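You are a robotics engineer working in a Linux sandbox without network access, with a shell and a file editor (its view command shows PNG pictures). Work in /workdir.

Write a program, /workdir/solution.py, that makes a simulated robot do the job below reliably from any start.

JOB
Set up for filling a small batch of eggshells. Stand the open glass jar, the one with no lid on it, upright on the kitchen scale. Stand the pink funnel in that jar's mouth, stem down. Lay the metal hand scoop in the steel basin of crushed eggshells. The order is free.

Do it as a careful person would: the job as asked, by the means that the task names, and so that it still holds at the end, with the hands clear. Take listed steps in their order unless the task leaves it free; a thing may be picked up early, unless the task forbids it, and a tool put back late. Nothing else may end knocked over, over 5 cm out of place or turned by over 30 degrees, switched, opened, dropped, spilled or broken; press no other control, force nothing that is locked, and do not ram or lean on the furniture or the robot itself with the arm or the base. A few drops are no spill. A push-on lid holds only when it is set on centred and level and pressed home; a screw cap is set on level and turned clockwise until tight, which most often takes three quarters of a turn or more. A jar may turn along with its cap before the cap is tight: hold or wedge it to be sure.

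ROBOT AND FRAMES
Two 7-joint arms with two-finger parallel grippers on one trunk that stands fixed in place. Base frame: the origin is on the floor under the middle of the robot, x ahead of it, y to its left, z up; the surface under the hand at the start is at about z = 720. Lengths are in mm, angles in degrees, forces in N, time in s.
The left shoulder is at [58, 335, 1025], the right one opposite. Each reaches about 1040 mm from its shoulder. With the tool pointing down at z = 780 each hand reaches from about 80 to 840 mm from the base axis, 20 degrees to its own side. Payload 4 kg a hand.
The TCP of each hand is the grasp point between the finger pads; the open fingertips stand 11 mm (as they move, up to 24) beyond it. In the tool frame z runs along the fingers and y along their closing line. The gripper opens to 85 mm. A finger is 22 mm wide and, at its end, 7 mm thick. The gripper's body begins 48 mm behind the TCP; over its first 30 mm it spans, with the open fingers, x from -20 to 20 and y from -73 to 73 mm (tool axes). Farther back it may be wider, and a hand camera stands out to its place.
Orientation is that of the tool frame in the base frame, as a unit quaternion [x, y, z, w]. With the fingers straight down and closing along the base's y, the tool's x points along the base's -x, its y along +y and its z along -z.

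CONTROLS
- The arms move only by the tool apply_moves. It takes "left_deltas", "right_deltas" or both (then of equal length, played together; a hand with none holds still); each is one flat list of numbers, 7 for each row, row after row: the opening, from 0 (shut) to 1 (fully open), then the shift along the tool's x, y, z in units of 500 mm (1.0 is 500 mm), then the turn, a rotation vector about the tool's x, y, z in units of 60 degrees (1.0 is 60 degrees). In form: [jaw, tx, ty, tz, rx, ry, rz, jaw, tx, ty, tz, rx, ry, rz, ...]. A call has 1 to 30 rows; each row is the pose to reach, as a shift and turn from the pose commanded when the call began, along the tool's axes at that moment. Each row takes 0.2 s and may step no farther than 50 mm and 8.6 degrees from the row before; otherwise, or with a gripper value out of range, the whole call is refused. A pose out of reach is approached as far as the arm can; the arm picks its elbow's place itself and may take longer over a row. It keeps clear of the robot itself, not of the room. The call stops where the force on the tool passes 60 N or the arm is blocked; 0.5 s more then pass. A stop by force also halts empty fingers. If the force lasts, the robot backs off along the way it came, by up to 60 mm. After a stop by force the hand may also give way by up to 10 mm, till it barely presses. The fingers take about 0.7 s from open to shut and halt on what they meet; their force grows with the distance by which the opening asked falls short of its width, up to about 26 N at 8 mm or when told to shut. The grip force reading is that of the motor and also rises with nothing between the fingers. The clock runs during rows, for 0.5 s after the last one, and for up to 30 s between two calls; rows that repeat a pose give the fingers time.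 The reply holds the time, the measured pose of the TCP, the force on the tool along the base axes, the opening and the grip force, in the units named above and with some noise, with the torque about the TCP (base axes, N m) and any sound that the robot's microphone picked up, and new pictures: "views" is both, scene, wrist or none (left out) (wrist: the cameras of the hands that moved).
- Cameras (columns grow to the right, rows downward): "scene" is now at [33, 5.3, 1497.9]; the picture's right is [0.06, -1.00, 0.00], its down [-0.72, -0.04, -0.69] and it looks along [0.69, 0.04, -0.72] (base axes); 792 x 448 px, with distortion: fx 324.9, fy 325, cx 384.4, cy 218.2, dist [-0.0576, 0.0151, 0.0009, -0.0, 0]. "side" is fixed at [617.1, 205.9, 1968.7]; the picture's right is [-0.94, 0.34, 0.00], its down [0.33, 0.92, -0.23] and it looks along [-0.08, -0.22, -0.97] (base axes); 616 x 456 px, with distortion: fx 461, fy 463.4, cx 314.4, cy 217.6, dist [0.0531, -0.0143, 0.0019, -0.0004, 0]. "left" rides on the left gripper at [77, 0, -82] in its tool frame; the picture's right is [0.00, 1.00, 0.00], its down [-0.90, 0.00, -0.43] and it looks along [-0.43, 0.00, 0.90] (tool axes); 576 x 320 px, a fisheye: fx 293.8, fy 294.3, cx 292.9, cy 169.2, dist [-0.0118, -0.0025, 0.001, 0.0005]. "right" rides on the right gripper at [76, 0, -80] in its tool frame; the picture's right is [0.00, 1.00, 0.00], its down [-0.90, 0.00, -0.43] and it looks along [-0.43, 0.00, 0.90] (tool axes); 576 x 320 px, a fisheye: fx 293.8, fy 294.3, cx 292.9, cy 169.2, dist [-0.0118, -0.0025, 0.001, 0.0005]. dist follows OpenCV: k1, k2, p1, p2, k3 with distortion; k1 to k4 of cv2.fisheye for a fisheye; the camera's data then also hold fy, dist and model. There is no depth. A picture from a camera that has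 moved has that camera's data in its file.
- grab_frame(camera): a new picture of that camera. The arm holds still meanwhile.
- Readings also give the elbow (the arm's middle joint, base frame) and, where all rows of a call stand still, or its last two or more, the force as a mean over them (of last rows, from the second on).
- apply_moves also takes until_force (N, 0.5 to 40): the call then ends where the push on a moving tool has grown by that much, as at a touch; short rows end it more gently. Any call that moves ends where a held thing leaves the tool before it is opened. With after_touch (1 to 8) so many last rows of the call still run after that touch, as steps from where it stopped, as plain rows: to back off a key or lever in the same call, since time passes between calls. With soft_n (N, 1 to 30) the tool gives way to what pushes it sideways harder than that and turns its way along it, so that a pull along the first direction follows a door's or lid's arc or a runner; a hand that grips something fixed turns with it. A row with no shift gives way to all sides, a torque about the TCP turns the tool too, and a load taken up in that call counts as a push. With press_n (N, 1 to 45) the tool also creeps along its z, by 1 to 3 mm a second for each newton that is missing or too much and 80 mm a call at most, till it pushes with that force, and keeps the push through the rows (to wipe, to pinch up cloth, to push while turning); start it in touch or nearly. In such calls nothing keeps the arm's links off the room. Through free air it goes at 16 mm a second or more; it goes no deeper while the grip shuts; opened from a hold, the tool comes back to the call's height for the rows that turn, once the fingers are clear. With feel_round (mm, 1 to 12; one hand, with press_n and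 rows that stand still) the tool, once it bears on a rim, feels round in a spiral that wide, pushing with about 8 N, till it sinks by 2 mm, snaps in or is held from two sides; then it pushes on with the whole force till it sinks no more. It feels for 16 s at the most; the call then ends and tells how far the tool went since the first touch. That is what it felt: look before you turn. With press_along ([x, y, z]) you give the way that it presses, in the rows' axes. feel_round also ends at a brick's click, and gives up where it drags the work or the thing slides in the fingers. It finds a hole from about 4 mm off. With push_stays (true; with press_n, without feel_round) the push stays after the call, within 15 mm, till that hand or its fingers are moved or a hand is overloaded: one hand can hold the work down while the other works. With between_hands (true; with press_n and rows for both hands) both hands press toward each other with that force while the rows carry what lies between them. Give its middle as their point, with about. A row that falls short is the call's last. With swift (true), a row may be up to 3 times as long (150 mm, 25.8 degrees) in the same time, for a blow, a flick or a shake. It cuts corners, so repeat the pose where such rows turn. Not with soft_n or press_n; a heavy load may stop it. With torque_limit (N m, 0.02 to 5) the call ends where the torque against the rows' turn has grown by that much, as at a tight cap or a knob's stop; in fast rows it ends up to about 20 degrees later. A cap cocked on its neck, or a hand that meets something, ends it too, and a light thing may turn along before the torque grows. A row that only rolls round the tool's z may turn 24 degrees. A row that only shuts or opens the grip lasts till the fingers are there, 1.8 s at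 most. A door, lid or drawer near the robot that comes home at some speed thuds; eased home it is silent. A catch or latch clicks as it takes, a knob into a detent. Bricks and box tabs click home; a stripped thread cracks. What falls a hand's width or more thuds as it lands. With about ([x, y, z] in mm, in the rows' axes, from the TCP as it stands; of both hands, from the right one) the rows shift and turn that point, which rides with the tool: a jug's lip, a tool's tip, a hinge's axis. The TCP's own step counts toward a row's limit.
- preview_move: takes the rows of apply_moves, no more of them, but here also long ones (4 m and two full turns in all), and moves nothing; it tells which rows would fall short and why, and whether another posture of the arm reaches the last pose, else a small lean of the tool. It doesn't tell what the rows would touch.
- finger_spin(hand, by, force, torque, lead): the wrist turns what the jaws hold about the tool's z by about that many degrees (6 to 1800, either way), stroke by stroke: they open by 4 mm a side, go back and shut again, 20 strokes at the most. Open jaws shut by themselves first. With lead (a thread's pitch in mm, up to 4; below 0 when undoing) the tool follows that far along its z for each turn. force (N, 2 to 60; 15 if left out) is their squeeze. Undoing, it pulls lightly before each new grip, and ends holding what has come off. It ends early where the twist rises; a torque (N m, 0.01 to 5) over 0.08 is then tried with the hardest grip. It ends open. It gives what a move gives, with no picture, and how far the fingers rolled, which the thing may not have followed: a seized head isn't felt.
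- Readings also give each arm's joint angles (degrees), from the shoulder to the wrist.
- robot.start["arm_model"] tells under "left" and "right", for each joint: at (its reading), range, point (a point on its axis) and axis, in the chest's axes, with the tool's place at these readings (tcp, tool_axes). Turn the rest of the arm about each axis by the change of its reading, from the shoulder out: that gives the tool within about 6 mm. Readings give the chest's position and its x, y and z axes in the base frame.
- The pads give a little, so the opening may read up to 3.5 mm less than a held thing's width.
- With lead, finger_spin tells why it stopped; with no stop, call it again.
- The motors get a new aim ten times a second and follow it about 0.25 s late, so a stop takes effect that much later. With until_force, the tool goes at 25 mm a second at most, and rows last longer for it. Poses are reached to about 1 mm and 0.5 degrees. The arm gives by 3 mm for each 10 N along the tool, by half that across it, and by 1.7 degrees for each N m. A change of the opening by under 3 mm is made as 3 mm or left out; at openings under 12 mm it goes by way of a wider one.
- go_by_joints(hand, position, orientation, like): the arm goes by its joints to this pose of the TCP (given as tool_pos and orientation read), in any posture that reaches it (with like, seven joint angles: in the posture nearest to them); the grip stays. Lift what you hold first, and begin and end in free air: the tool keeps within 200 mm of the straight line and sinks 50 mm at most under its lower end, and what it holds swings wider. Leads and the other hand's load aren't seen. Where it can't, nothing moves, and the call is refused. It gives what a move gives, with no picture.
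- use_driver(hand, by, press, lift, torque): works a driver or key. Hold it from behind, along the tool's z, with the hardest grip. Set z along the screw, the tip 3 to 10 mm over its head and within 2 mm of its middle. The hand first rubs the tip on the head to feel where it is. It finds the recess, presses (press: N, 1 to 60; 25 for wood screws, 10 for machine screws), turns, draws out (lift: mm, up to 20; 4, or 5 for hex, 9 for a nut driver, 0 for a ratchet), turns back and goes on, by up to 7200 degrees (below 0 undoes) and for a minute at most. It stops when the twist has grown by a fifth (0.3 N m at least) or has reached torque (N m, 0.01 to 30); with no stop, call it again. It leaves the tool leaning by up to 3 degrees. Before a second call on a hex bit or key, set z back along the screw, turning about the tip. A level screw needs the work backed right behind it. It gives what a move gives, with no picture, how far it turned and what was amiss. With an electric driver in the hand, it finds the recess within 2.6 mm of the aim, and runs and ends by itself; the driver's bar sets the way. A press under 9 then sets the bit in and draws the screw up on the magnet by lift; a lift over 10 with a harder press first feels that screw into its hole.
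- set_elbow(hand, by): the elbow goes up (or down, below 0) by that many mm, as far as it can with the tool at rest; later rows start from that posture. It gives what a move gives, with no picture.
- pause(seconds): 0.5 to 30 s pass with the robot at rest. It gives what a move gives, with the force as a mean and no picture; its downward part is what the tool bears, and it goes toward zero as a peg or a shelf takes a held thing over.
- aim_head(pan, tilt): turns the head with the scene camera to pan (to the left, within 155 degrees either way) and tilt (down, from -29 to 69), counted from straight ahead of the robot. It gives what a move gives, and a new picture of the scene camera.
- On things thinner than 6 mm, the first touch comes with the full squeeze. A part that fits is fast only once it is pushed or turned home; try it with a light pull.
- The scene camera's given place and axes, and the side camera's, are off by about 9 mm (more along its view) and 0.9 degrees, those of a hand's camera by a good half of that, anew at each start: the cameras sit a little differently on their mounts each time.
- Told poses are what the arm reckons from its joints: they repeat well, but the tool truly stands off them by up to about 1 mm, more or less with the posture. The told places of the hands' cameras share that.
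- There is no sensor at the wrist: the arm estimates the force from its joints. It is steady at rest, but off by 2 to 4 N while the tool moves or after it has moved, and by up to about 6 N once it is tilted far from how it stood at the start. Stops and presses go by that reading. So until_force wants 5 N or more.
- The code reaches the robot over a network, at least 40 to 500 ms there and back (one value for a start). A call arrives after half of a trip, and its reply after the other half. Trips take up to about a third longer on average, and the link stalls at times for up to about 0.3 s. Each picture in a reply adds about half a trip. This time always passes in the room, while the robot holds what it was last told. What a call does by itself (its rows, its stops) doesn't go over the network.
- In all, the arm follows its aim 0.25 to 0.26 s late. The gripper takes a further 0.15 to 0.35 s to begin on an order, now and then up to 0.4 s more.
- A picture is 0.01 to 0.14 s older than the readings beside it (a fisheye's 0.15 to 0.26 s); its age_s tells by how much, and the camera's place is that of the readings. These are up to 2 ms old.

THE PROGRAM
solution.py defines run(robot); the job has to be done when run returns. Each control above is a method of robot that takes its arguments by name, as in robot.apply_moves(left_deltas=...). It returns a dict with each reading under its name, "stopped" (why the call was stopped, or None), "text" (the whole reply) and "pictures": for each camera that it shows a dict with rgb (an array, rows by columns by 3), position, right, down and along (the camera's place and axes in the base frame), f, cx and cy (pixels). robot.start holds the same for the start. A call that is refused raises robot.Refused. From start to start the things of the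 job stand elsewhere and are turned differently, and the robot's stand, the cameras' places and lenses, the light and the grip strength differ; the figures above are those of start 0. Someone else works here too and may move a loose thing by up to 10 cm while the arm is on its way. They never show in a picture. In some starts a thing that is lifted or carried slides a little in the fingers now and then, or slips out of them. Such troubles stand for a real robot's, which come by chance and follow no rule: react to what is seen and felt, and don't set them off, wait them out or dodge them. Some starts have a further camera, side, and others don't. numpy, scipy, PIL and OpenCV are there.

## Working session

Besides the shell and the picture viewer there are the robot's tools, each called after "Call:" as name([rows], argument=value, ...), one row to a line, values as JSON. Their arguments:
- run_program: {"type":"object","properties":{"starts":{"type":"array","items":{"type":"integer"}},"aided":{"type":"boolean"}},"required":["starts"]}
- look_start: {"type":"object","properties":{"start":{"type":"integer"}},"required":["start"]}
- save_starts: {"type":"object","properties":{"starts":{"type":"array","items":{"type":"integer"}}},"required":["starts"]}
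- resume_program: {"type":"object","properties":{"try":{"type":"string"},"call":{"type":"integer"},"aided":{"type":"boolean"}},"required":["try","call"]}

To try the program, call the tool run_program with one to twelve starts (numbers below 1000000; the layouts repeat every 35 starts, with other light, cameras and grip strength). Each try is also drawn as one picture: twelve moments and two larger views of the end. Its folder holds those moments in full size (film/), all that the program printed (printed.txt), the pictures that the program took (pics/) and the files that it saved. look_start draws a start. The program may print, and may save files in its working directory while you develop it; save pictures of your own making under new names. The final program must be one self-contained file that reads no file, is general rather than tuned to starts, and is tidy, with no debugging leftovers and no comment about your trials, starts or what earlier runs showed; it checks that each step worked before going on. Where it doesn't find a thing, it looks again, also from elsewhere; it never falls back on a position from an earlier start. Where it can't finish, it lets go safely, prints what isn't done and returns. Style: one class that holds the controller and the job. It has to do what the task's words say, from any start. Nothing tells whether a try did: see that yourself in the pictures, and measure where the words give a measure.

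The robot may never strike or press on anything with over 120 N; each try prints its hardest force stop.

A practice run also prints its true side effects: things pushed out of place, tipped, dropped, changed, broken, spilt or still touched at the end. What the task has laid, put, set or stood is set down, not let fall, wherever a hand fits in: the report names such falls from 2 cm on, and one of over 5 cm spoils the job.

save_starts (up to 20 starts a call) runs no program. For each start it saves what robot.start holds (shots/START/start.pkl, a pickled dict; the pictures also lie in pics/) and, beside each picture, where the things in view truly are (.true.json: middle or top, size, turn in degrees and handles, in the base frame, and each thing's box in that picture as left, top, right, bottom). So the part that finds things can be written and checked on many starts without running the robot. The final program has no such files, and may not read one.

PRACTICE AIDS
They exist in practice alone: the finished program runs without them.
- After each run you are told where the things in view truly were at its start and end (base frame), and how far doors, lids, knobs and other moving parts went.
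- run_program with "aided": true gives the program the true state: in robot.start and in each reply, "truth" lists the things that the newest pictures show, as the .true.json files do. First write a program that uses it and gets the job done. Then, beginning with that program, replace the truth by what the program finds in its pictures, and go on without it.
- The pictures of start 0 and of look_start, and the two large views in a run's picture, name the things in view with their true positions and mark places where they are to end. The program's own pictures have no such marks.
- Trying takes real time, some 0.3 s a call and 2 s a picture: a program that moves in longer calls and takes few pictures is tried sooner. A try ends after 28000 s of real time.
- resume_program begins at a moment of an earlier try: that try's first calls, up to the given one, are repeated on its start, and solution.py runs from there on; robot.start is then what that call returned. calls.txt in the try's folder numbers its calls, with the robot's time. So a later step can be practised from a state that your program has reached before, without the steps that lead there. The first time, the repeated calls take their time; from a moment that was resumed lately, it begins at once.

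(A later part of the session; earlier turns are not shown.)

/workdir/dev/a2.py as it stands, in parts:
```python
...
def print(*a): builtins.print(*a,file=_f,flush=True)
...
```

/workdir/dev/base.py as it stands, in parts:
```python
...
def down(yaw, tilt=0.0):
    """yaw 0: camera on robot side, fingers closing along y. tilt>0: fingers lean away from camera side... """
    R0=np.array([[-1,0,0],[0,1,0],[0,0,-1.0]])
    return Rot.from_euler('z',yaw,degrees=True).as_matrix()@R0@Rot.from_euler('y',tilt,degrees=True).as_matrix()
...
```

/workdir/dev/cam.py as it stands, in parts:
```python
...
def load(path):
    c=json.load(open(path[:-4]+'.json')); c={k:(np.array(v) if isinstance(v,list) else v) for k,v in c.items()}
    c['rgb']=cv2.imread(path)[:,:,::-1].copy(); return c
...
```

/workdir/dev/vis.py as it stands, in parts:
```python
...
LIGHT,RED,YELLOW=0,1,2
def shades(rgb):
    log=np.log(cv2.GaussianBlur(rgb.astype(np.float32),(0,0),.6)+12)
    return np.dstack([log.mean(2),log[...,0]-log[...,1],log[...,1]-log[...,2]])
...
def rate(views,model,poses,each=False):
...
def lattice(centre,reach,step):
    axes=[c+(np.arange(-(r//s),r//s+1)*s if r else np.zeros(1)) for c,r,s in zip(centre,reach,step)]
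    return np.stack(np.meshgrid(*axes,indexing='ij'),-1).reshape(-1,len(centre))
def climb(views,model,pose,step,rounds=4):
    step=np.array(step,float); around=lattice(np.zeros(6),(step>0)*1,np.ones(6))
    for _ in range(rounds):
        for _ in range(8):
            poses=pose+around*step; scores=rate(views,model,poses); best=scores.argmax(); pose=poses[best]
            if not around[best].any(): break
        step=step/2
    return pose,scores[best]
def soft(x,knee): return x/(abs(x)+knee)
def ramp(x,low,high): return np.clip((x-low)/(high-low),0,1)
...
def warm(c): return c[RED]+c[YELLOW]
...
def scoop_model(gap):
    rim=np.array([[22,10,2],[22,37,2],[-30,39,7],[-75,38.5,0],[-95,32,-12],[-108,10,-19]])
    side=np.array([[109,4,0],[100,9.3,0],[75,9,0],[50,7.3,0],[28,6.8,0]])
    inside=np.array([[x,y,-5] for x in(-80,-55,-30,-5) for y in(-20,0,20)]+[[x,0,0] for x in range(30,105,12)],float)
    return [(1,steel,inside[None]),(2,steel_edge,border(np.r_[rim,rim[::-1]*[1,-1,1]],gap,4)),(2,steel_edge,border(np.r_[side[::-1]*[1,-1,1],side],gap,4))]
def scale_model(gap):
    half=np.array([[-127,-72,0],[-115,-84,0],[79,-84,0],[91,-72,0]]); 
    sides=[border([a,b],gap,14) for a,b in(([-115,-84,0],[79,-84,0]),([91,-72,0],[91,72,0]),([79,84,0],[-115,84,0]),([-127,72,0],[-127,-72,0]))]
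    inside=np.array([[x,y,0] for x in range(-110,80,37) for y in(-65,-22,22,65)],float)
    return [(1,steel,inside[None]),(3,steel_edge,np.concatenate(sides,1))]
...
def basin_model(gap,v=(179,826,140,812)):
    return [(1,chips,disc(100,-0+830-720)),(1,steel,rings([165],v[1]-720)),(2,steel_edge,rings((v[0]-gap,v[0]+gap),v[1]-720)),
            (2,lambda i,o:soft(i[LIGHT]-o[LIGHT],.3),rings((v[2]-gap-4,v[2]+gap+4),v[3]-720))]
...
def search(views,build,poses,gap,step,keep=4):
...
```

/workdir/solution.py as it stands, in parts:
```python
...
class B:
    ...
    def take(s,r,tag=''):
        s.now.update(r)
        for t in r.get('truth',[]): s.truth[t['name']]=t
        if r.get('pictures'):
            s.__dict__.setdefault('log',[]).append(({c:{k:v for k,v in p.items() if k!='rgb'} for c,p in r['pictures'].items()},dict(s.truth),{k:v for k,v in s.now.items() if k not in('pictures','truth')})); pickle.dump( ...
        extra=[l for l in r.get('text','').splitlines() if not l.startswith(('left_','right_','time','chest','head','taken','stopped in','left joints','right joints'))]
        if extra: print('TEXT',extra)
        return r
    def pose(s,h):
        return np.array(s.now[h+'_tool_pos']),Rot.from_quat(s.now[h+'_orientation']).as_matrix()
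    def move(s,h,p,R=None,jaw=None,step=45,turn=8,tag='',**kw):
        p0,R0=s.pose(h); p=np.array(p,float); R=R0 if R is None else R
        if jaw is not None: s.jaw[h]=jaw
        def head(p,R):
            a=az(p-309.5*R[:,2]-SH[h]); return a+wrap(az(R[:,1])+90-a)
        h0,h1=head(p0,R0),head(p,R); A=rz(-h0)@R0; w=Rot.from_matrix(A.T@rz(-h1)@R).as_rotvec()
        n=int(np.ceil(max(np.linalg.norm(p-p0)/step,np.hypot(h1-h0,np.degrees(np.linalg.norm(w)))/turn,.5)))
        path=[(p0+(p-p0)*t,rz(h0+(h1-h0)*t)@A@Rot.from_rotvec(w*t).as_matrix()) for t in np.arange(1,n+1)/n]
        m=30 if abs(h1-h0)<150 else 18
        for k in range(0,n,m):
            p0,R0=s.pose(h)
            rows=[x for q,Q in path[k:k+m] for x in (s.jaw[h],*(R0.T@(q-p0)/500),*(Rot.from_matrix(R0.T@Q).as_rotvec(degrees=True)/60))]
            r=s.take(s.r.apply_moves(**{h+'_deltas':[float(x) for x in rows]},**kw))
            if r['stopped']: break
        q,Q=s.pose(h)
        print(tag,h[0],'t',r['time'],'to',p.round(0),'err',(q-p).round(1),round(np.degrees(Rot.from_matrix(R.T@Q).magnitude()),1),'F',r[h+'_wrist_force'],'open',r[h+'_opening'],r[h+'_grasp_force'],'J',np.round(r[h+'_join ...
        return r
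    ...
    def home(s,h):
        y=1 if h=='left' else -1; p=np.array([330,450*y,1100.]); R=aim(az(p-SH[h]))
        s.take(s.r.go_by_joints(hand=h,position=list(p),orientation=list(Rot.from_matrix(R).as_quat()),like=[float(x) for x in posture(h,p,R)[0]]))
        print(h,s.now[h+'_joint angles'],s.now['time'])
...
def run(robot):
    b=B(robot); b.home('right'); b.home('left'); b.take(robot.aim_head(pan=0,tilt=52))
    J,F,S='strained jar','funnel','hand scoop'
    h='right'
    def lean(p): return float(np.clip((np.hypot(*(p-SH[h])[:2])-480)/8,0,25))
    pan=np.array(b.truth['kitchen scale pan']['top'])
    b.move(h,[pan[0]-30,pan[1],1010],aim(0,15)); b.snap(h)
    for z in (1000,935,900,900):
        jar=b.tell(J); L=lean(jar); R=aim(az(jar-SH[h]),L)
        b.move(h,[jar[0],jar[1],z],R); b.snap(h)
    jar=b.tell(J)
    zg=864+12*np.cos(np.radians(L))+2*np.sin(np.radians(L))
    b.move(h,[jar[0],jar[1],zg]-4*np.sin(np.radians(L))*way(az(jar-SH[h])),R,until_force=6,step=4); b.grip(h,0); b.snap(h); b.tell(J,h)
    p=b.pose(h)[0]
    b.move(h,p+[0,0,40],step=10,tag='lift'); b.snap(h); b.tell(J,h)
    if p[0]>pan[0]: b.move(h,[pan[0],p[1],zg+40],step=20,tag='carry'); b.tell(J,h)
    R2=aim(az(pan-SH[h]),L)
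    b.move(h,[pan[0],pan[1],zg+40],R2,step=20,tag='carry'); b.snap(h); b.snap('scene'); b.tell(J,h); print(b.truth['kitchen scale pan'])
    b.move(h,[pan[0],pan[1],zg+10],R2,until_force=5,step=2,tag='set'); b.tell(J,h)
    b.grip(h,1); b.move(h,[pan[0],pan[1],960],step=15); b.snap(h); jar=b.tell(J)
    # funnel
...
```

View /workdir/v.png

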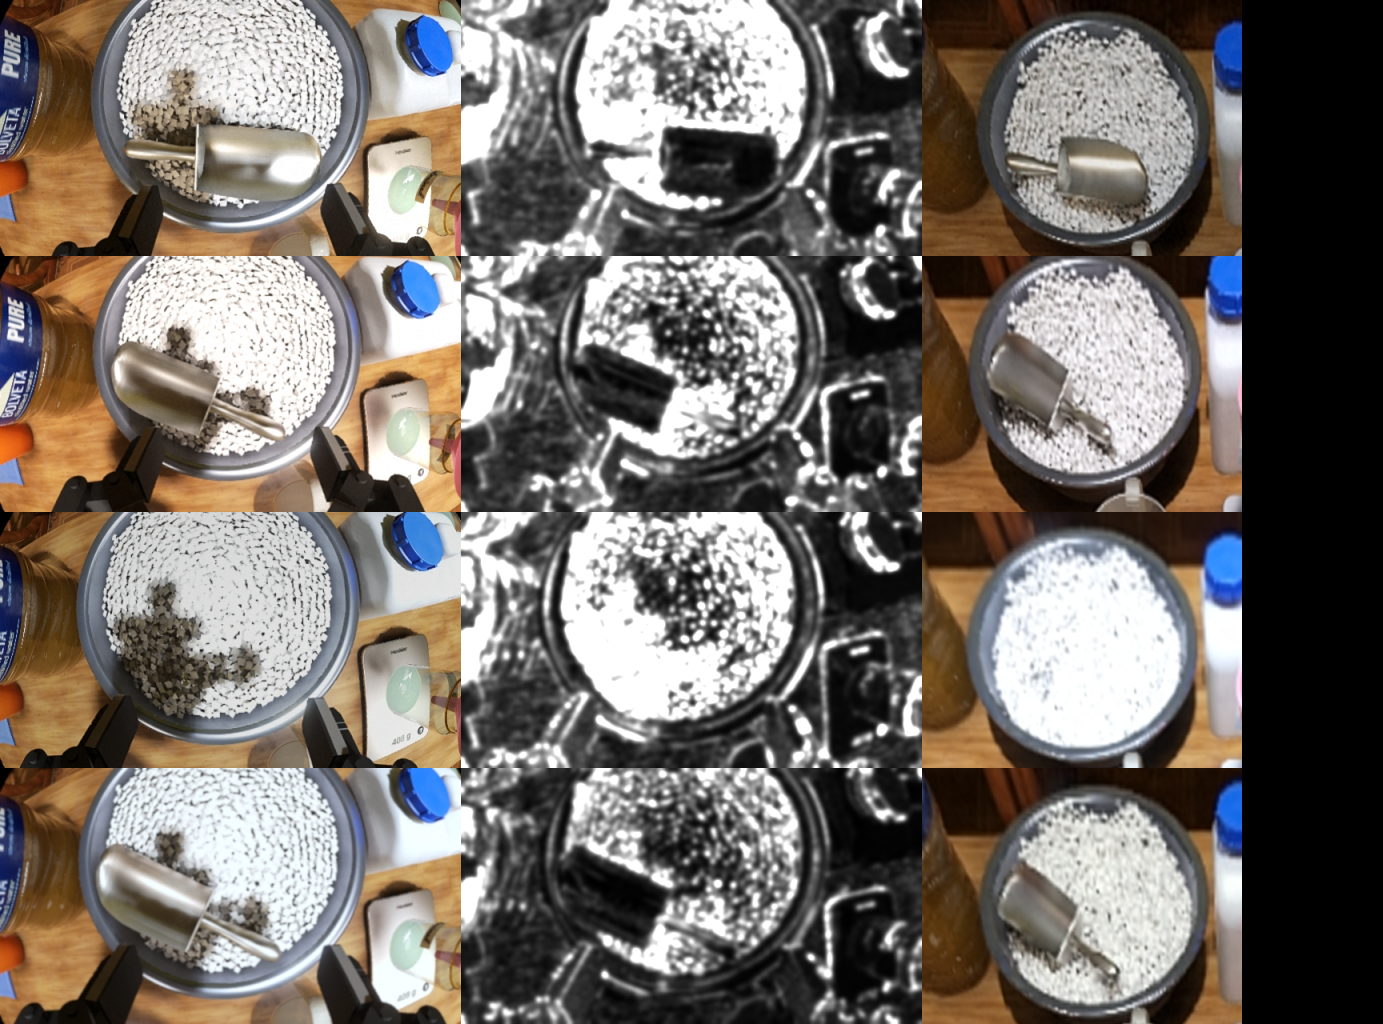

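```bash
cd /workdir && cat >> dev/vis.py <<'EOF'
def laid_model(gap):
    (_,_,inside),*edges=scoop_model(gap)
    return [(1,lambda c:ramp(warm(c)-.4*c[LIGHT],-2.2,-1.95),inside)]+[(2,lambda i,o:soft(o[LIGHT]-i[LIGHT],.25),e[2]) for e in edges]
EOF
cat > dev/tb.py <<'EOF'
from data import *; from vis import *; import time,json
from scipy.optimize import minimize
np.set_printoptions(precision=0,suppress=True,linewidth=200)
def truth(s):
    th={}
    for f in glob.glob(f'/workdir/shots/{s%35}/pics/*.true.json'):
        for t in json.load(open(f))['things']: th[t['name']]=t
    return th
D=[]
for d in sorted(glob.glob('/workdir/runs/00[678]*')):
    s=int(d.split('start')[1]); t=truth(s); fs=sorted(glob.glob(d+'/pics/*_scene.png')); p=load(fs[1]); p['shades']=shades(p['rgb']); e=load(fs[-1]); e['shades']=shades(e['rgb'])
    pan=np.r_[t['kitchen scale pan']['top'],0,0,0]
    q=search([p],scale_model,lattice(pan,[50,50,0,0,0,0],[5]*6),4,[3,3,0,1,0,0],1)[0][0]; q,sc=climb([p],scale_model(3),q,[2,2,4,1,0,0],4)
    for x in(p,e): x['position']=x['position']-(q-pan)[:3]
    D.append((s,p,e,np.r_[t['steel basin']['centre'][:2],720,0,0,0]))
def f(v): m=basin_model(4,v); return -np.mean([climb([p],m,b,[6,6,0,0,0,0],2)[1] for s,p,e,b in D[::2]])
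v=minimize(f,[179,826,140,812],method='Nelder-Mead',options=dict(maxfev=70,initial_simplex=np.array([179,826,140,812.])+np.r_[np.zeros((1,4)),np.diag([4,6,6,10])])).x; print(v)
for s,p,e,b in D:
    q,sc=search([p],lambda g:basin_model(g,v),lattice(b,[100,100,0,0,0,0],[8]*6),4,[4,4,0,0,0,0],1)[0]; o=[]
    for x in(p,e):
        L=lattice(q+[0,0,120,0,0,0],[120,120,0,180,0,0],[8,8,1,12,1,1]); L=L[np.linalg.norm(L[:,:2]-q[:2],axis=1)<120]
        k,ks=search([x],laid_model,L,5,[4,4,0,6,0,0],2)[0]; o+=[(k-q)[:4],round(ks,2),(rate([x],laid_model(5),k[None],1).ravel()*100)]
    print(s,(q-b)[:2],round(sc,2),*o)
EOF
cd dev && time python3 tb.py
```

```text
[177. 825. 147. 811.]
0 [ 0. -8.] 0.71 [  48. -104.  120.   45.] 0.28 [52. 23. 21.] [ 14.   2. 120. -33.] 0.46 [70. 12. 68.]
1 [ 6. -6.] 0.66 [ 64.  96. 120.  12.] 0.21 [32. -1. 37.] [ 108.   -6.  120. -171.] 0.39 [79. 15. 43.]
2 [-12.  -4.] 0.72 [ 76.  86. 120.  24.] 0.29 [62. -7. 48.] [  8.   2. 120. -27.] 0.46 [76.  9. 69.]
3 [-8. -4.] 0.71 [ 66.  96. 120.  12.] 0.24 [40.  3. 37.] [ 22. -20. 120. 141.] 0.38 [68. 13. 49.]
10 [ 0. -4.] 0.69 [  56. -104.  120.   48.] 0.3 [71. 22. 17.] [-108.   58.  120.  -96.] 0.52 [98. 32. 48.]
12 [ 2. -8.] 0.69 [ 84.  84. 120.  21.] 0.33 [72. -3. 51.] [-40. -88. 120. 108.] 0.41 [77. 17. 46.]
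13 [  0. -10.] 0.69 [ 80.  94. 120.  15.] 0.27 [51. -4. 45.] [-80.  52. 120. -96.] 0.38 [93.  8. 40.]
4 [-8. -4.] 0.73 [ 98. -60. 120. 120.] 0.33 [80. 20. 22.] [-90. -76. 120.  81.] 0.47 [91. 15. 56.]
5 [-10.  -6.] 0.71 [ 72.  92. 120.  21.] 0.31 [56. -3. 51.] [ -64.  108.  120. -114.] 0.46 [99. 22. 43.]
6 [-8. -6.] 0.7 [ 88. -86. 120.  66.] 0.33 [83.  5. 37.] [ -50.  102.  120. -108.] 0.43 [95.  8. 53.]
7 [  2. -10.] 0.67 [ 96. -80. 120.  75.] 0.35 [66. 14. 40.] [-106.  -54.  120.   72.] 0.43 [67. 16. 58.]
8 [-12.  -8.] 0.65 [ 88. -78. 120.  72.] 0.33 [88. 15. 23.] [ -82.   52.  120. -132.] 0.53 [100.  19.  63.]
14 [-2. -6.] 0.68 [ 84. -82. 120. 120.] 0.32 [65. 25. 22.] [-98. -56. 120. 120.] 0.43 [73. 22. 48.]
15 [ -2. -10.] 0.72 [ 48. 102. 120. -69.] 0.32 [90.  6. 27.] [-76.  24. 120.  78.] 0.47 [87. 35. 40.]
16 [-8. -6.] 0.71 [ 74.  86. 120.  24.] 0.29 [56. -5. 51.] [-78.  26. 120.  75.] 0.49 [99. 37. 37.]
17 [-2. -8.] 0.68 [ 96. -78. 120.  75.] 0.39 [80. 24. 34.] [ -92.   46.  120. -123.] 0.46 [94. 24. 45.]
18 [ 0. -4.] 0.71 [  50. -106.  120.   48.] 0.29 [57. 23. 22.] [-104.   28.  120.   69.] 0.44 [100.  25.  34.]
19 [-10.  -8.] 0.65 [ 64.  96. 120.  12.] 0.19 [32. -3. 36.] [ 78.  82. 120.  24.] 0.21 [32. -6. 44.]
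20 [-12.  -4.] 0.72 [ 98. -78. 120.  75.] 0.4 [88. 19. 39.] [-88.  28. 120.  93.] 0.44 [94. 34. 29.]
21 [ 2. -8.] 0.65 [ 64.  92. 120.  24.] 0.26 [38.  1. 46.] [ 82. -84. 120. 123.] 0.23 [47. 14. 21.]
24 [ -4. -12.] 0.64 [  58.  110.  120. -141.] 0.22 [48. 20. 11.] [-102.  -56.  120.   39.] 0.21 [25. 26. 13.]
25 [-10. -12.] 0.66 [ 96. -76. 120.  78.] 0.35 [81. 16. 32.] [ -60.   44.  120. -132.] 0.51 [100.  27.  51.]
27 [ 0. -8.] 0.71 [  46. -104.  120.   45.] 0.32 [79. 23. 18.] [-46.  26. 120.  48.] 0.47 [88. 20. 53.]
29 [-12.  -4.] 0.7 [  58.  108.  120. -144.] 0.26 [59. 23. 12.] [  34.  108.  120. -144.] 0.28 [62. 13. 27.]
real	0m16.430s
user	0m15.586s
sys	0m1.228s
```

```bash
cd /workdir && cat > dev/core.py <<'EOF'
"""Stand the open jar on the scale, stand the pink funnel in it, lay the scoop in the basin.

Things are found by fitting outline models to pictures: roughly with the head camera,
then exactly with the camera of the hand that is to take them.
Lengths are in mm and angles in degrees. A thing's pose is (x, y, z, yaw, pitch, roll);
the tool's is a place and a matrix whose columns are its axes.
"""
import itertools

import cv2
import numpy as np
from scipy.spatial.transform import Rotation

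TABLE = 720.0
PAN = TABLE + 18            # top of the scale
JAR_NECK = 146              # gold ring above the jar's foot
JAR_HEIGHT = 158
FUNNEL_LENGTH = 141
FUNNEL_IN_JUG = TABLE + 184     # height of the funnel's rim
FUNNEL_IN_JAR = PAN + 220
JUG_TOP = TABLE + 145
BASIN_RADIUS = 181
BASIN_TOP = TABLE + 106
HEAP_TOP = TABLE + 135
HANDLE = TABLE + 25         # axis of the scoop's handle

UP = np.array([0.0, 0.0, 1.0])
SIDE = {"left": 1, "right": -1}
SHOULDER = {hand: np.array([60.0, 335.0 * side, 1025.0]) for hand, side in SIDE.items()}
UPPER_ARM, FOREARM, WRIST = 420.7, 314.4, 309.5
LIGHT, RED, YELLOW = range(3)   # channels of shades()


# Geometry

def spin(axis, angle):
    return Rotation.from_euler(axis, angle, degrees=True).as_matrix()


def way(angle):
    return spin("z", angle)[:, 0]


def bearing(vector):
    return np.degrees(np.arctan2(vector[1], vector[0]))


def wrap(angle):
    return (angle + 180) % 360 - 180


def span(a, b):
    """Distance seen from above."""
    return np.linalg.norm(np.asarray(a)[..., :2] - np.asarray(b)[..., :2], axis=-1)


def at_height(place, z):
    return np.array([place[0], place[1], z], float)


def pose_at(place, z):
    return np.array([place[0], place[1], z, 0, 0, 0], float)


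def axes_of(poses):
    return Rotation.from_euler("ZYX", poses[..., 3:], degrees=True).as_matrix()


def tilt_of(pose):
    return np.degrees(np.arccos(np.clip(axes_of(pose)[2, 2], -1, 1)))


def aim(heading, lean=0):
    """Tool axes with the fingers down and the camera toward the heading, leaning that way."""
    return spin("z", heading) @ np.diag([1.0, -1.0, -1.0]) @ spin("y", lean)


def posture(hand, place, axes):
    """Joint angles with the elbow up, and the distance from the shoulder to the wrist."""
    arm = place - WRIST * axes[:, 2] - SHOULDER[hand]
    reach = np.linalg.norm(arm)
    elbow, inner, slope = np.degrees(np.arccos(np.clip([
        (reach ** 2 - UPPER_ARM ** 2 - FOREARM ** 2) / (2 * UPPER_ARM * FOREARM),
        (reach ** 2 + UPPER_ARM ** 2 - FOREARM ** 2) / (2 * UPPER_ARM * reach),
        arm[2] / reach], -1, 1)))
    forearm = spin("z", bearing(arm)) @ spin("y", slope - inner + elbow)
    wrist = Rotation.from_matrix(forearm.T @ axes @ spin("z", 180))
    swing, bend, roll = wrist.as_euler("ZYZ", degrees=True)
    side = SIDE[hand]
    return [-side * bearing(arm), slope - inner, 0, elbow, side * swing, bend, side * roll], reach


def strain(hand, place, axes):
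    """0 for an easy tool pose, about 1 near the limits of the arm."""
    (*_, swing, bend, roll), reach = posture(hand, place, axes)
    return max((reach - 660) / 62, (330 - reach) / 65, (bend - 95) / 17, (35 - bend) / 20,
               (abs(roll) - 130) / 35, (abs(swing) - 45) / 35, 0)


def within_reach(hand, place, axes):
    """The place, drawn toward the shoulder as far as the arm's length needs."""
    arm = place - WRIST * axes[:, 2] - SHOULDER[hand]
    spare = np.sqrt(max(710 ** 2 - arm[2] ** 2, 0)) - np.hypot(*arm[:2])
    return place + min(spare, 0) * way(bearing(arm))


# Fitting models to pictures

def shades(rgb):
    """For each pixel the logarithms of its brightness, of red / green and of green / blue."""
    log = np.log(cv2.GaussianBlur(rgb.astype(np.float32), (0, 0), 0.6) + 12)
    return np.dstack([log.mean(2), log[..., 0] - log[..., 1], log[..., 1] - log[..., 2]])


def as_view(picture, shift=0):
    return dict(picture, position=picture["position"] + shift, shades=shades(picture["rgb"]),
                axes=np.c_[picture["right"], picture["down"], picture["along"]])


def project(view, points):
    x, y, z = np.moveaxis((points - view["position"]) @ view["axes"], -1, 0)
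    k = view["dist"]
    if view["model"] == "fisheye":
        radius = np.hypot(x, y) + 1e-9
        angle = np.arctan2(radius, z)
        q = angle * angle
        scale = angle * (1 + q * (k[0] + q * (k[1] + q * (k[2] + q * k[3])))) / radius
        u, v = x * scale, y * scale
    else:
        x, y = x / np.maximum(z, 1), y / np.maximum(z, 1)
        q = x * x + y * y
        scale = 1 + np.minimum(q, 4) * (k[0] + np.minimum(q, 4) * (k[1] + k[4] * q))
        u = x * scale + 2 * k[2] * x * y + k[3] * (q + 2 * x * x)
        v = y * scale + 2 * k[3] * x * y + k[2] * (q + 2 * y * y)
    return np.stack([view["cx"] + view["f"] * u, view["cy"] + view["fy"] * v], -1)


def sample(view, points):
    """The shades seen at these points, channel first; NaN outside the picture."""
    pixels = np.clip(project(view, points), -9, 9999).astype(np.float32)
    seen = cv2.remap(view["shades"], pixels.reshape(len(points), -1, 2), None, cv2.INTER_LINEAR,
                     borderMode=cv2.BORDER_CONSTANT, borderValue=(np.nan,) * 3)
    return np.moveaxis(seen.reshape(points.shape), -1, 0)


def rate(view, model, poses):
    """How well the picture agrees with the model at each pose, up to 1.

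    A model is a list of (weight, cue, points). The cue judges the shades at one, two
    or three rows of points: on a face, on both sides of an edge, or across a line.
    """
    scores = np.zeros(len(poses))
    for first in range(0, len(poses), 2000):
        some = poses[first:first + 2000]
        turned = axes_of(some).transpose(0, 2, 1)
        for weight, cue, rows in model:
            seen = [sample(view, row @ turned + some[:, None, :3]) for row in rows]
            scores[first:first + 2000] += weight * np.nan_to_num(cue(*seen)).mean(1)
    return scores / sum(part[0] for part in model)


def lattice(centre, reach, step):
    """Poses within reach of the centre; both are given for the leading coordinates only."""
    lines = [[value] for value in centre]
    for k, (far, pitch) in enumerate(zip(reach, step)):
        if far:
            lines[k] = centre[k] + pitch * np.arange(-(far // pitch), far // pitch + 1)
    return np.stack(np.meshgrid(*lines, indexing="ij"), -1).reshape(-1, len(centre))


def climb(view, model, pose, step, halvings):
    """The best pose near this one and its score."""
    offsets = lattice(np.zeros(6), step, step)
    for _ in range(halvings):
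        for _ in range(8):
            scores = rate(view, model, pose + offsets)
            best = offsets[scores.argmax()]
            pose = pose + best
            if not best.any():
                break
        offsets = offsets / 2
    return pose, scores.max()


def search(view, build, poses, step):
    """The best fit of a model, starting from the most promising of these poses."""
    rough = build(4)
    if len(poses) > 5000:
        faces = rate(view, rough[:1], poses)
        poses = poses[np.argsort(-faces)[:max(5000, len(poses) // 8)]]
    scores = rate(view, rough, poses)
    fits = []
    for _ in range(4):
        best = poses[scores.argmax()]
        fits.append(climb(view, rough, best, step, 2))
        scores[(span(poses, best) < 20) & (abs(wrap(poses[:, 3] - best[3])) < 30)] = -1
    pose, score = max(fits, key=lambda fit: fit[1])
    pixel = np.linalg.norm(pose[:3] - view["position"]) / view["f"]
    fine = build(np.clip(1.6 * pixel, 1.2, 4))
    return climb(view, fine[1:], pose, np.array(step) / 2, 4)[0], score


# Cues

def soft(value, knee):
    return value / (abs(value) + knee)


def ramp(value, low, high):
    return np.clip((value - low) / (high - low), 0, 1)


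def unlike(a, b):
    return np.sqrt((a[LIGHT] - b[LIGHT]) ** 2 / 4 + ((a[RED:] - b[RED:]) ** 2).sum(0))


def warmth(shade):
    return shade[RED] + shade[YELLOW]


def teal(shade):
    return (ramp(abs(shade[RED] + 0.145), 0.265, 0.105) * ramp(shade[YELLOW], -0.06, 0)
            * ramp(shade[YELLOW], 0.5, 0.3) * ramp(shade[LIGHT], 3.8, 4.3))


def steel(shade):
    return (ramp(warmth(shade), 0.55, 0.25) * ramp(warmth(shade), -0.3, -0.12)
            * ramp(shade[YELLOW], -0.14, -0.07) * ramp(shade[LIGHT], 3.2, 3.8))


def white(shade):
    return ramp(abs(warmth(shade)), 0.3, 0.12) * ramp(shade[LIGHT], 4.4, 5)


def pink(shade):
    return (ramp(shade[RED] - 3 * shade[YELLOW], 0.1, 0.4) * ramp(shade[YELLOW], 0.08, 0)
            * ramp(shade[RED], 0, 0.12))


def teal_edge(inside, outside):
    return soft(outside[RED] - inside[RED], 0.1)


def steel_edge(inside, outside):
    return (0.6 * soft(warmth(outside) - warmth(inside), 0.2)
            + 0.4 * soft(unlike(inside, outside), 0.2))


def pink_edge(inside, outside):
    return (0.7 * soft(outside[YELLOW] - inside[YELLOW], 0.12)
            + 0.3 * soft(unlike(inside, outside), 0.2))


def dark_edge(inside, outside, knee=0.3):
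    return soft(outside[LIGHT] - inside[LIGHT], knee)


def gold_line(inside, line, outside):
    gold = [shade[YELLOW] - 1.3 * shade[RED] for shade in (inside, line, outside)]
    ridge = unlike(line, (inside + outside) / 2) - unlike(inside, outside) / 2
    return (soft(gold[1] - np.maximum(gold[0], gold[2]), 0.1) + soft(ridge, 0.1)) / 2


# Models; gap is how far the points lie to either side of an edge

def rings(radii, z, count=48):
    angles = np.arange(count) * 2 * np.pi / count
    return np.array([np.c_[r * np.cos(angles), r * np.sin(angles), np.full(count, z)]
                     for r in radii])


def disc(radius, z):
    return np.concatenate([rings([radius], z, 14), rings([radius / 2], z, 7)], 1)


def border(corners, gap, count):
    """Points inside and outside of a line that runs anticlockwise as seen from above."""
    corners = np.array(corners, float)
    sides = np.diff(corners, axis=0)
    on = corners[:-1] + (np.arange(count)[:, None, None] + 0.5) / count * sides
    out = np.cross(sides, UP)
    out *= gap / np.linalg.norm(out, axis=1)[:, None]
    return np.array([on - out, on + out]).reshape(2, -1, 3)


def mirrored(half):
    return np.r_[half, np.array(half)[::-1] * [1, -1, 1]]


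def jar_model(gap):
    """From its foot: the teal bottom and the bare gold thread, which a lid would hide."""
    return [(1, teal, disc(32, 10)),
            (1.5, teal_edge, rings([46.5 - gap, 46.5 + gap], 10)),
            (3, gold_line, rings([35.5 - gap, 38, 40.5 + gap], JAR_NECK))]


def scale_model(gap):
    """From the middle of the pan; the display takes up the near end of the top."""
    face = [[x, y, 0] for x in range(-110, 80, 37) for y in (-65, -22, 22, 65)]
    corners = [[-127, -84, 0], [91, -84, 0], [91, 84, 0], [-127, 84, 0], [-127, -84, 0]]
    return [(1, steel, np.array([face], float)), (3, steel_edge, border(corners, gap, 14))]


def funnel_model(gap):
    """From the middle of its rim: the pink bowl, the lip and the dark throat."""
    return [(1, pink, disc(50, 0)),
            (3, pink_edge, rings([71.2 - gap, 71.2 + gap], 0, 64)),
            (1, dark_edge, rings([9 - gap, 11 + gap], -76, 16))]


def basin_model(gap):
    """From its foot: the white heap, the steel rim and the edges of both."""
    rim = BASIN_TOP - TABLE
    return [(1, white, disc(100, rim + 4)),
            (1, steel, rings([165], rim)),
            (2, steel_edge, rings([178 - gap, 178 + gap], rim)),
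            (2, dark_edge, rings([150 + gap, 142 - gap], rim - 15))]


def scoop_model(gap):
    """From the middle of its length, level with the handle, which lies along +x."""
    bowl = [[22, 10, 2], [22, 37, 2], [-30, 39, 7], [-75, 38.5, 0], [-95, 32, -12],
            [-108, 10, -19]]
    handle = [[28, -6.8, 0], [50, -7.3, 0], [75, -9, 0], [100, -9.3, 0], [109, -4, 0]]
    face = ([[x, y, -5] for x in (-80, -55, -30, -5) for y in (-20, 0, 20)]
            + [[x, 0, 0] for x in range(30, 105, 12)])
    return [(1, steel, np.array([face], float)),
            (2, steel_edge, border(mirrored(bowl), gap, 4)),
            (2, steel_edge, border(mirrored(handle), gap, 4))]


def finger_model(gap):
    """The tips of the fully open fingers in the tool frame, as the hand camera sees them."""
    share = np.linspace(0.15, 0.85, 10)[:, None]
    rows = []
    for side in (-1, 1):
        corners = np.array([[9.6, 49.8, 10], [9.6, 42.8, 10], [-9.6, 42.8, 10],
                            [-9.6, 42.8, -20]]) * [1, side, 1]
        outward = gap * np.array([[0.9, 0, 0.43], [0, -side, 0], [0, -side, 0]])
        for a, b, out in zip(corners, corners[1:], outward):
            rows.append([a + (b - a) * share - out, a + (b - a) * share + out])
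    return [(1, lambda inside, outside: dark_edge(inside, outside, 1.0), np.concatenate(rows, 1))]


# For each thing: its model, the pitch of a search, the steps of a fit, the least score.
THINGS = {
    "scale": (scale_model, [10, 10, 0, 10], [5, 5, 0, 3], 0.45),
    "jar": (jar_model, [5, 5, 18], [3, 3], 0.3),
    "funnel": (funnel_model, [8, 8, 18], [4, 4, 4, 0, 3, 3], 0.36),
    "basin": (basin_model, [10, 10], [5, 5], 0.4),
    "scoop": (scoop_model, [8, 8, 0, 10], [4, 4, 0, 4, 0, 8], 0.36),
}


def find(view, name, centre, reach):
    """The pose of the thing within reach of the centre, or None if it is not seen there."""
    build, pitch, step, least = THINGS[name]
    pose, score = search(view, build, lattice(centre, reach, pitch), step)
    return pose if score >= least else None


class Job:
    """The arms and cameras of the robot, and the three steps that they carry out.

    A step raises RuntimeError where something is not as it should be. The hand then
    puts back what it still holds and withdraws, and the step begins with a new look.
    """

    ATTEMPTS = 5

    def __init__(self, robot):
        self.robot = robot
        self.now = dict(robot.start)
        self.jaw = dict.fromkeys(SIDE, 1.0)
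        self.load = dict.fromkeys(SIDE)
        self.mount = {hand: np.zeros(3) for hand in SIDE}
        self.fingers = {}
        for hand in SIDE:
            place, axes = self.tool(hand)
            view = as_view(robot.start["pictures"][hand], -place)
            self.fingers[hand] = dict(view, position=axes.T @ view["position"],
                                      axes=axes.T @ view["axes"])
        self.head_error = np.zeros(3)
        self.pan = self.jar = self.jug = self.basin = self.bare_heap = None

    # Arms

    def call(self, control, **arguments):
        reply = getattr(self.robot, control)(**arguments)
        self.now.update(reply)
        return reply

    def tool(self, hand):
        return (np.array(self.now[hand + "_tool_pos"], float),
                Rotation.from_quat(self.now[hand + "_orientation"]).as_matrix())

    def path(self, hand, place, axes, step, turn):
        """Tool poses along a straight line, turning the way that keeps the wrist unwound."""
        def heading(place, axes):
            outward = bearing(place - WRIST * axes[:, 2] - SHOULDER[hand])
            return outward + wrap(bearing(axes[:, 1]) + 90 - outward)

        start, start_axes = self.tool(hand)
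        first, last = heading(start, start_axes), heading(place, axes)
        lean = spin("z", -first) @ start_axes
        change = Rotation.from_matrix(lean.T @ spin("z", -last) @ axes).as_rotvec(degrees=True)
        count = int(np.ceil(max(np.linalg.norm(place - start) / step,
                                (abs(last - first) + np.linalg.norm(change)) / turn, 1)))
        return [(start + (place - start) * share,
                 spin("z", first + (last - first) * share) @ lean
                 @ Rotation.from_rotvec(change * share, degrees=True).as_matrix())
                for share in np.arange(1, count + 1) / count]

    def move(self, hand, place, axes=None, step=40, turn=8, touch=None):
        """Take the tool to a pose. With touch (N), tell whether it met something on the way."""
        if self.load[hand]:
            self.load[hand]["trail"].append(self.tool(hand))
        poses = self.path(hand, place, self.tool(hand)[1] if axes is None else axes, step, turn)
        poses.append(poses[-1])
        options = {"until_force": touch} if touch else {}
        for first in range(0, len(poses), 20):
            here, frame = self.tool(hand)
            rows = [[self.jaw[hand], *(frame.T @ (to - here) / 500),
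                     *(Rotation.from_matrix(frame.T @ turned).as_rotvec(degrees=True) / 60)]
                    for to, turned in poses[first:first + 20]]
            options[hand + "_deltas"] = np.ravel(rows).tolist()
            stopped = self.call("apply_moves", **options)["stopped"]
            if self.load[hand] and not self.holds(hand):
                raise RuntimeError(f"the {self.load[hand]['name']} slipped from the fingers")
            if stopped and touch:
                return True
            if stopped:
                raise RuntimeError(f"the {hand} arm was {stopped}")
        if np.linalg.norm(self.tool(hand)[0] - place) > 10:
            raise RuntimeError(f"the {hand} arm fell short of its aim")
        return False

    def feel_to(self, hand, place, axes=None, slack=3, step=4):
        """Move gently to a pose; a touch is allowed within slack of it only."""
        start = self.tool(hand)[0]
        back = 4 * (start - place) / max(np.linalg.norm(start - place), 4)
        for _ in range(3):
            touched = self.move(hand, place, axes, step=step, touch=5)
            here = self.tool(hand)[0]
            if not touched or np.linalg.norm(here - place) <= slack:
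                return touched
            self.move(hand, here + back)
        raise RuntimeError(f"something is in the way of the {hand} hand")

    def set_jaw(self, hand, jaw):
        self.jaw[hand] = jaw
        self.call("apply_moves", **{hand + "_deltas": [jaw, 0, 0, 0, 0, 0, 0] * 5})

    def grasp(self, hand, name, widths):
        self.load[hand] = {"name": name, "widths": widths, "jaw": self.jaw[hand], "trail": []}
        self.set_jaw(hand, 0.0)
        if not self.holds(hand):
            self.release(hand)
            raise RuntimeError(f"the fingers did not close on the {name}")

    def holds(self, hand):
        least, most = self.load[hand]["widths"]
        return least <= self.now[hand + "_opening"] <= most

    def release(self, hand):
        load, self.load[hand] = self.load[hand], None
        self.set_jaw(hand, load["jaw"])

    def home(self, hand):
        place = np.array([330.0, 450.0 * SIDE[hand], 1100.0])
        return place, aim(bearing(place - SHOULDER[hand]))

    def unfold(self, hand):
        """Bring the arm beside the table's middle, with the elbow up and the wrist unwound."""
        place, axes = self.home(hand)
        self.call("go_by_joints", hand=hand, position=place.tolist(),
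                  orientation=Rotation.from_matrix(axes).as_quat().tolist(),
                  like=[float(angle) for angle in posture(hand, place, axes)[0]])

    def rise(self, hand, z):
        place, axes = self.tool(hand)
        if place[2] < z - 45:
            self.move(hand, place + 40 * UP, step=10)
        if place[2] < z:
            self.move(hand, within_reach(hand, at_height(place, z), axes), step=25)

    def withdraw(self, hand):
        """Put back what the hand holds, the way it came, and take the hand clear."""
        if self.load[hand]:
            try:
                trail = self.load[hand]["trail"][::-1] if self.holds(hand) else []
                for place, axes in trail:
                    self.move(hand, place, axes, step=5, turn=3, touch=8)
            finally:
                self.release(hand)
        self.rise(hand, FUNNEL_IN_JAR + 50)
        self.jaw[hand] = 1.0
        self.move(hand, *self.home(hand))

    # Cameras

    def survey(self, pan=0, tilt=52):
        reply = self.call("aim_head", pan=pan, tilt=tilt)
        return as_view(reply["pictures"]["scene"], -self.head_error)

    def look(self, hand):
        picture = self.robot.grab_frame(camera=hand)["pictures"][hand]
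        return as_view(picture, self.tool(hand)[1] @ self.mount[hand])

    def look_down(self, hand, target, z, swing=0):
        """A picture of the target from above, with the TCP at height z.

        The open fingers show in it, and where they show tells how the camera sits.
        """
        heading = bearing(target[:3] - SHOULDER[hand]) + swing
        axes = aim(heading, np.clip((span(target, SHOULDER[hand]) - 330) / 8, 5, 25))
        sight = axes @ self.fingers[hand]["axes"][:, 2]
        offset = axes @ self.fingers[hand]["position"]
        place = target[:3] + sight * (z + offset[2] - target[2]) / sight[2] - offset
        self.rise(hand, z - 20)
        self.jaw[hand] = 1.0
        self.move(hand, within_reach(hand, place, axes), axes)
        if self.now[hand + "_opening"] < 84.5:
            self.set_jaw(hand, 1.0)
        view = self.look(hand)
        fingers = self.fingers[hand]
        fingers["shades"] = np.maximum(fingers["shades"], view["shades"])
        shifts = lattice(np.zeros(6), [21] * 3, [1.5] * 3)
        shift = shifts[rate(fingers, finger_model(1.5), shifts).argmax()]
        mount = -climb(fingers, finger_model(0.6), shift, [1, 1, 1], 4)[0][:3]
        view["position"] += self.tool(hand)[1] @ (mount - self.mount[hand])
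        self.mount[hand] = mount
        return view

    def viewpoints(self, hand):
        """Pictures of the table from one place after another, for as long as they are wanted."""
        yield self.survey()
        yield self.survey(20 * SIDE[hand], 58)
        for x, y in ((450, 450), (700, 400), (650, 50), (420, 100)):
            yield self.look_down(hand, np.array([x, y * SIDE[hand], TABLE]), 1130)

    def locate(self, hand, name, centre, reach, z):
        """Find a thing on the table, then measure it from above with the TCP at height z."""
        for view in self.viewpoints(hand):
            rough = find(view, name, centre, reach)
            for swing in () if rough is None else (0, 35):
                view = self.look_down(hand, rough, z + swing, swing)
                pose = find(view, name, np.r_[rough[:2], centre[2:]], [120, 120, *reach[2:]])
                if pose is not None:
                    return pose
        raise RuntimeError(f"the {name} is not to be seen")

    def close_in(self, hand, name, pose, stance, stages, reach):
        """Bring the fingers round a thing in stages, and look at each whether it is still there.

        stance gives the tool's pose for taking the thing. A stage is a height above
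        that pose and how far the thing may then seem to be from where it was last seen.
        """
        for height, tolerance in stages:
            place, axes = stance(pose)
            if height == stages[0][0]:
                self.move(hand, within_reach(hand, place + height * UP, axes), axes)
            else:
                self.feel_to(hand, place + height * UP, axes)
            seen = find(self.look(hand), name, pose, reach)
            if seen is None or span(stance(seen)[0], place) > tolerance:
                raise RuntimeError(f"the {name} is no longer where it was")
            pose = seen if height else pose
        return pose

    # The jar

    def find_scale(self):
        rough = find(self.survey(), "scale", pose_at([600, 0], PAN), [350, 700, 0, 20])
        self.pan = self.locate("right", "scale", pose_at([600, 0], PAN), [350, 700, 0, 20], 1010)
        if rough is not None and span(rough, self.pan) < 50:
            self.head_error += (rough - self.pan)[:3]

    def jar_stance(self, jar):
        lean = np.clip((span(jar, SHOULDER["right"]) - 480) / 8, 0, 25)
        axes = aim(bearing(jar[:3] - SHOULDER["right"]), lean)
        return jar[:3] + JAR_NECK * UP - 10 * axes[:, 2], axes

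    def stand_jar(self):
        hand = "right"
        if self.pan is None:
            self.find_scale()
        jar = find(self.survey(), "jar", pose_at(self.pan, PAN), [70, 70])
        if jar is not None:
            jar = find(self.look_down(hand, jar, 1010), "jar", jar, [40, 40])
        if jar is None:
            jar = self.locate(hand, "jar", pose_at([600, -200], TABLE), [350, 550], 1000)
        if jar[2] == TABLE or span(jar, self.pan) > 15:
            jar = self.close_in(hand, "jar", jar, self.jar_stance,
                                [(60, 12), (26, 4), (0, 4)], [20, 20])
            self.grasp(hand, "jar", (66, 80))
            self.carry_jar(hand, jar)
            jar = find(self.look_down(hand, pose_at(self.pan, PAN + 100), 990), "jar",
                       pose_at(self.pan, PAN), [40, 40])
            if jar is None or span(jar, self.pan) > 15:
                raise RuntimeError("the jar does not stand in the middle of the pan")
        self.jar = jar

    def carry_jar(self, hand, jar):
        """Carry it low, in front of what stands behind the scale, and set it on the pan."""
        place, axes = self.tool(hand)
        turn = spin("z", bearing(self.pan[:3] - SHOULDER[hand]) - bearing(axes[:, 1]) - 90)
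        goal = self.pan[:3] + turn @ (place - jar[:3])
        carry = goal[2] + 22
        self.move(hand, at_height(place, carry), step=10)
        if place[0] > goal[0] + 20:
            self.move(hand, np.array([goal[0], place[1], carry]), step=20)
        self.move(hand, at_height(goal, carry), turn @ axes, step=20, turn=5)
        if not self.feel_to(hand, goal - 7 * UP, slack=20, step=2):
            raise RuntimeError("the jar did not meet the pan")
        self.release(hand)

    # The funnel

    def stand_funnel(self):
        hand = "right"
        if self.jar is None:
            raise RuntimeError("there is no jar on the scale for it")
        funnel = self.locate(hand, "funnel", pose_at([550, 0], FUNNEL_IN_JUG + 18),
                             [250, 400, 36], 1050)
        if self.seated(funnel):
            return
        if self.jug is None and span(funnel, self.jar) > 100:
            self.jug = funnel[:3]
        side = self.pinch_side(self.look(hand), funnel, bearing(SHOULDER[hand] - funnel[:3]))

        def stance(funnel):
            axes = axes_of(funnel)
            return funnel[:3] + axes @ (66 * way(side) + 8 * UP), axes @ aim(side + 90)

        self.jaw[hand] = 0.3
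        funnel = self.close_in(hand, "funnel", funnel, stance,
                               [(100, 15), (40, 6), (0, 8)], [16, 16])
        self.grasp(hand, "funnel", (2, 10))
        self.carry_funnel(hand, funnel, side)
        self.rise(hand, FUNNEL_IN_JAR + 100)
        funnel = find(self.look(hand), "funnel", pose_at(self.jar, FUNNEL_IN_JAR), [32, 32, 18])
        if funnel is None or not self.seated(funnel):
            raise RuntimeError("the funnel does not stand straight in the jar")

    def seated(self, funnel):
        return (span(funnel, self.jar) < 15 and abs(funnel[2] - FUNNEL_IN_JAR) < 12
                and tilt_of(funnel) < 11)

    def pinch_side(self, view, funnel, wanted):
        """The bearing of a stretch of the rim near the wanted one and clear of the tab."""
        beyond = rings([81], 0, 72) @ axes_of(funnel).T + funnel[:3]
        tab = np.nan_to_num(pink(sample(view, beyond)))[0]
        sides = wanted + np.array([0, -10, 10, -20, 20, -30, 30, -40, 40])
        near = abs(wrap(sides[:, None] - 5 * np.arange(72))) < 22
        return sides[np.argmin(np.round(near @ tab))]

    def carry_funnel(self, hand, funnel, side):
        """Lift it out, see how it hangs, and lower it upright into the jar's mouth."""
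        place, axes = self.tool(hand)
        rim = axes.T @ (funnel[:3] - place)
        carry = PAN + JAR_HEIGHT + FUNNEL_LENGTH + 33
        self.move(hand, place + 60 * UP, step=10)
        self.move(hand, within_reach(hand, place + 140 * UP, axes), step=12)
        over = aim(side + 90 + wrap(bearing(self.jar[:3] - SHOULDER[hand])
                                    - bearing(funnel[:3] - SHOULDER[hand])))
        above = at_height(self.jar[:3] - over @ rim, carry)
        self.move(hand, within_reach(hand, at_height(place + (above - place) / 3, carry), axes),
                  step=15)
        self.move(hand, above, over, step=15, turn=5)
        place, axes = self.tool(hand)
        hanging = find(self.look(hand), "funnel", np.r_[place + axes @ rim, 0, 0, 0], [16, 16])
        if hanging is None or tilt_of(hanging) > 25:
            raise RuntimeError("the funnel hangs askew")
        upright = axes_of(hanging).T
        goal = at_height(self.jar, FUNNEL_IN_JAR) + upright @ (place - hanging[:3])
        self.move(hand, at_height(goal, carry), upright @ axes, step=10, turn=3)
        self.feel_to(hand, goal + 20 * UP)
        self.feel_to(hand, goal - 2 * UP, slack=12, step=2)
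        self.release(hand)

    # The scoop

    def lay_scoop(self):
        hand = "left"
        if self.basin is None:
            self.bare_heap = self.survey()
            self.basin = self.locate(hand, "basin", pose_at([700, 100], TABLE), [300, 500], 1010)
            self.withdraw(hand)
        elif self.scoop_lies_in_basin():
            return
        scoop = self.locate(hand, "scoop", pose_at([500, 400], HANDLE), [280, 360, 0, 180], 980)
        hold, goal, goal_axes = self.plan_scoop(hand, scoop)

        def stance(scoop):
            return scoop[:3] + 42 * way(scoop[3]) + 4 * UP, spin("z", scoop[3]) @ hold

        self.jaw[hand] = 0.6
        self.close_in(hand, "scoop", scoop, stance,
                      [(190, 15), (100, 10), (45, 6), (0, 8)], [16, 16, 0, 10])
        self.grasp(hand, "scoop", (11, 23))
        place = self.tool(hand)[0]
        carry = JUG_TOP + 60
        self.move(hand, place + 30 * UP, step=10)
        self.move(hand, at_height(place, carry), step=20)
        self.move(hand, at_height((place + goal) / 2, carry), goal_axes, step=20, turn=6)
        self.move(hand, at_height(goal, HEAP_TOP + 40), step=20)
        self.feel_to(hand, at_height(goal, HEAP_TOP + 10), slack=15)
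        if not self.feel_to(hand, at_height(goal, BASIN_TOP - 30), slack=70, step=2):
            raise RuntimeError("the scoop did not meet the eggshells")
        self.load[hand]["jaw"] = 0.5
        self.release(hand)
        self.withdraw(hand)
        if not self.scoop_lies_in_basin():
            raise RuntimeError("the scoop does not lie in the basin")

    def plan_scoop(self, hand, scoop):
        """How to hold the scoop (tool axes in its frame) and the tool's pose for laying it down.

        It is to lie across the near slope of the heap, where it is lowest in the basin.
        """
        grip = scoop[:3] + 42 * way(scoop[3]) + 4 * UP
        near = bearing(SHOULDER[hand] - self.basin[:3])
        plans = []
        for flip, lean, slope, across in itertools.product(
                (1, -1), (0, 10, 20, -15), range(-30, 61, 15), (-90, 90)):
            hold = aim(90 + 90 * flip, lean * flip)
            take, lay = spin("z", scoop[3]) @ hold, spin("z", near + slope + across) @ hold
            goal = self.basin[:3] + 76 * way(near + slope) + 48 * way(near + slope + across)
            effort = max(strain(hand, grip, take), strain(hand, grip + 170 * UP, take),
                         strain(hand, at_height(goal, BASIN_TOP - 25), lay),
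                         strain(hand, at_height(goal, HEAP_TOP + 40), lay))
            cost = (effort ** 2 + abs(lean) / (60 if lean > 0 else 25) + abs(slope) / 300
                    + max(15 - self.clearance(grip, take), 0) / 4)
            plans.append((cost, hold, goal, lay))
        return min(plans, key=lambda plan: plan[0])[1:]

    def clearance(self, place, axes):
        """How far the fingers, knuckles and camera of a hand stay from the jug and the basin."""
        balls = np.array([[0, 32, 10, 13], [0, -32, 10, 13], [0, 50, -50, 24], [0, -50, -50, 24],
                          [80, 0, -85, 32]])
        centres = place + balls[:, :3] @ axes.T
        posts = [(self.basin, BASIN_RADIUS, BASIN_TOP)]
        if self.jug is not None:
            posts.append((self.jug, 68, JUG_TOP))
        return min((np.maximum(span(centres, post) - radius, centres[:, 2] - top)
                    - balls[:, 3]).min() for post, radius, top in posts)

    def scoop_lies_in_basin(self):
        """Whether a patch of the scoop's size, well inside the rim, differs from the bare heap."""
        points = lattice(at_height(self.basin, BASIN_TOP + 10), [200, 200], [4, 4])
        before, after = (np.array([cv2.GaussianBlur(channel, (0, 0), 1.5) for channel in
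                                   sample(view, points.reshape(101, 101, 3))])
                         for view in (self.bare_heap, self.survey()))
        change = after - before
        change -= np.nanmedian(change, axis=(1, 2), keepdims=True)
        patch = points[(unlike(change, np.zeros_like(change)) > 0.09).ravel()]
        return len(patch) * 4 * 4 > 3500 and span(patch.mean(0), self.basin) < 125

    # The job

    def attempt(self, step, hand):
        """Repeat a step until it has worked; tell whether it has."""
        for _ in range(self.ATTEMPTS):
            try:
                step()
                self.withdraw(hand)
                return True
            except (RuntimeError, self.robot.Refused) as trouble:
                print(f"{step.__name__}: {trouble}")
                self.withdraw(hand)
        return False

    def run(self):
        for hand in ("right", "left"):
            self.unfold(hand)
        steps = [(self.stand_jar, "right", "the jar is not on the scale"),
                 (self.stand_funnel, "right", "the funnel is not in the jar"),
                 (self.lay_scoop, "left", "the scoop is not in the basin")]
        left_undone = [words for step, hand, words in steps if not self.attempt(step, hand)]
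        print("Not done: " + "; ".join(left_undone) if left_undone else "Done.")


def run(robot):
    Job(robot).run()
EOF
cat > dev/shim.py <<'EOF'


# ---- development logging
import pickle as _pk
_f=open('dbg.txt','w'); np.set_printoptions(precision=1,suppress=True,linewidth=200)
def _log(*a): print(*a,file=_f,flush=True)
_truth={}; _n=[0]
def _wrapcall(robot):
    class P:
        Refused=robot.Refused; start=robot.start
        def __getattr__(s,name):
            def g(**k):
                r=getattr(robot,name)(**k); _n[0]+=1
                for t in r.get('truth',[]) or []: _truth[t['name']]=t
                return r
            return g
    return P()
_move=Job.move
def _m(self,hand,place,axes=None,**k):
    try: return _move(self,hand,place,axes,**k)
    finally:
        n=self.now; _log(f"  [{_n[0]}] t{n['time']} {hand[0]} to",np.round(place),'err',self.tool(hand)[0]-place,'F',n[hand+'_wrist_force'],'o',n[hand+'_opening'],'J',np.round(n[hand+'_joint angles']).astype(int),k.get('touch') or '',(n['stopped'] or '')[:70],n.get('sound') or '')
Job.move=_m
_search=search
_T={'jar_model':'strained jar','scoop_model':'hand scoop','funnel_model':'funnel','basin_model':'steel basin','scale_model':'kitchen scale pan'}
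def search(view,build,poses,step):
    p,s=_search(view,build,poses,step); t=_truth.get(_T.get(build.__name__),{})
    _log(f"FIND [{_n[0]}]",build.__name__[:-6],view['model'][:4],p,f"{s:.2f}",*([t.get('centre',t.get('top')),t.get('yaw'),t.get('tilt')] if t else []))
    return p,s
_print=print
_set=Job.set_jaw
def _s(self,hand,jaw): _set(self,hand,jaw); _log(f"  [{_n[0]}] jaw",hand,jaw,self.now[hand+'_opening'],self.now[hand+'_grasp_force'])
Job.set_jaw=_s
def run(robot):
    j=Job(_wrapcall(robot)); j.run(); _log('mount',j.mount,'head',j.head_error,'time',j.now['time'])
EOF
cat dev/core.py dev/shim.py > solution.py; python3 -c "import solution" && rm -f dbg.txt
```

```text
(no output)
```

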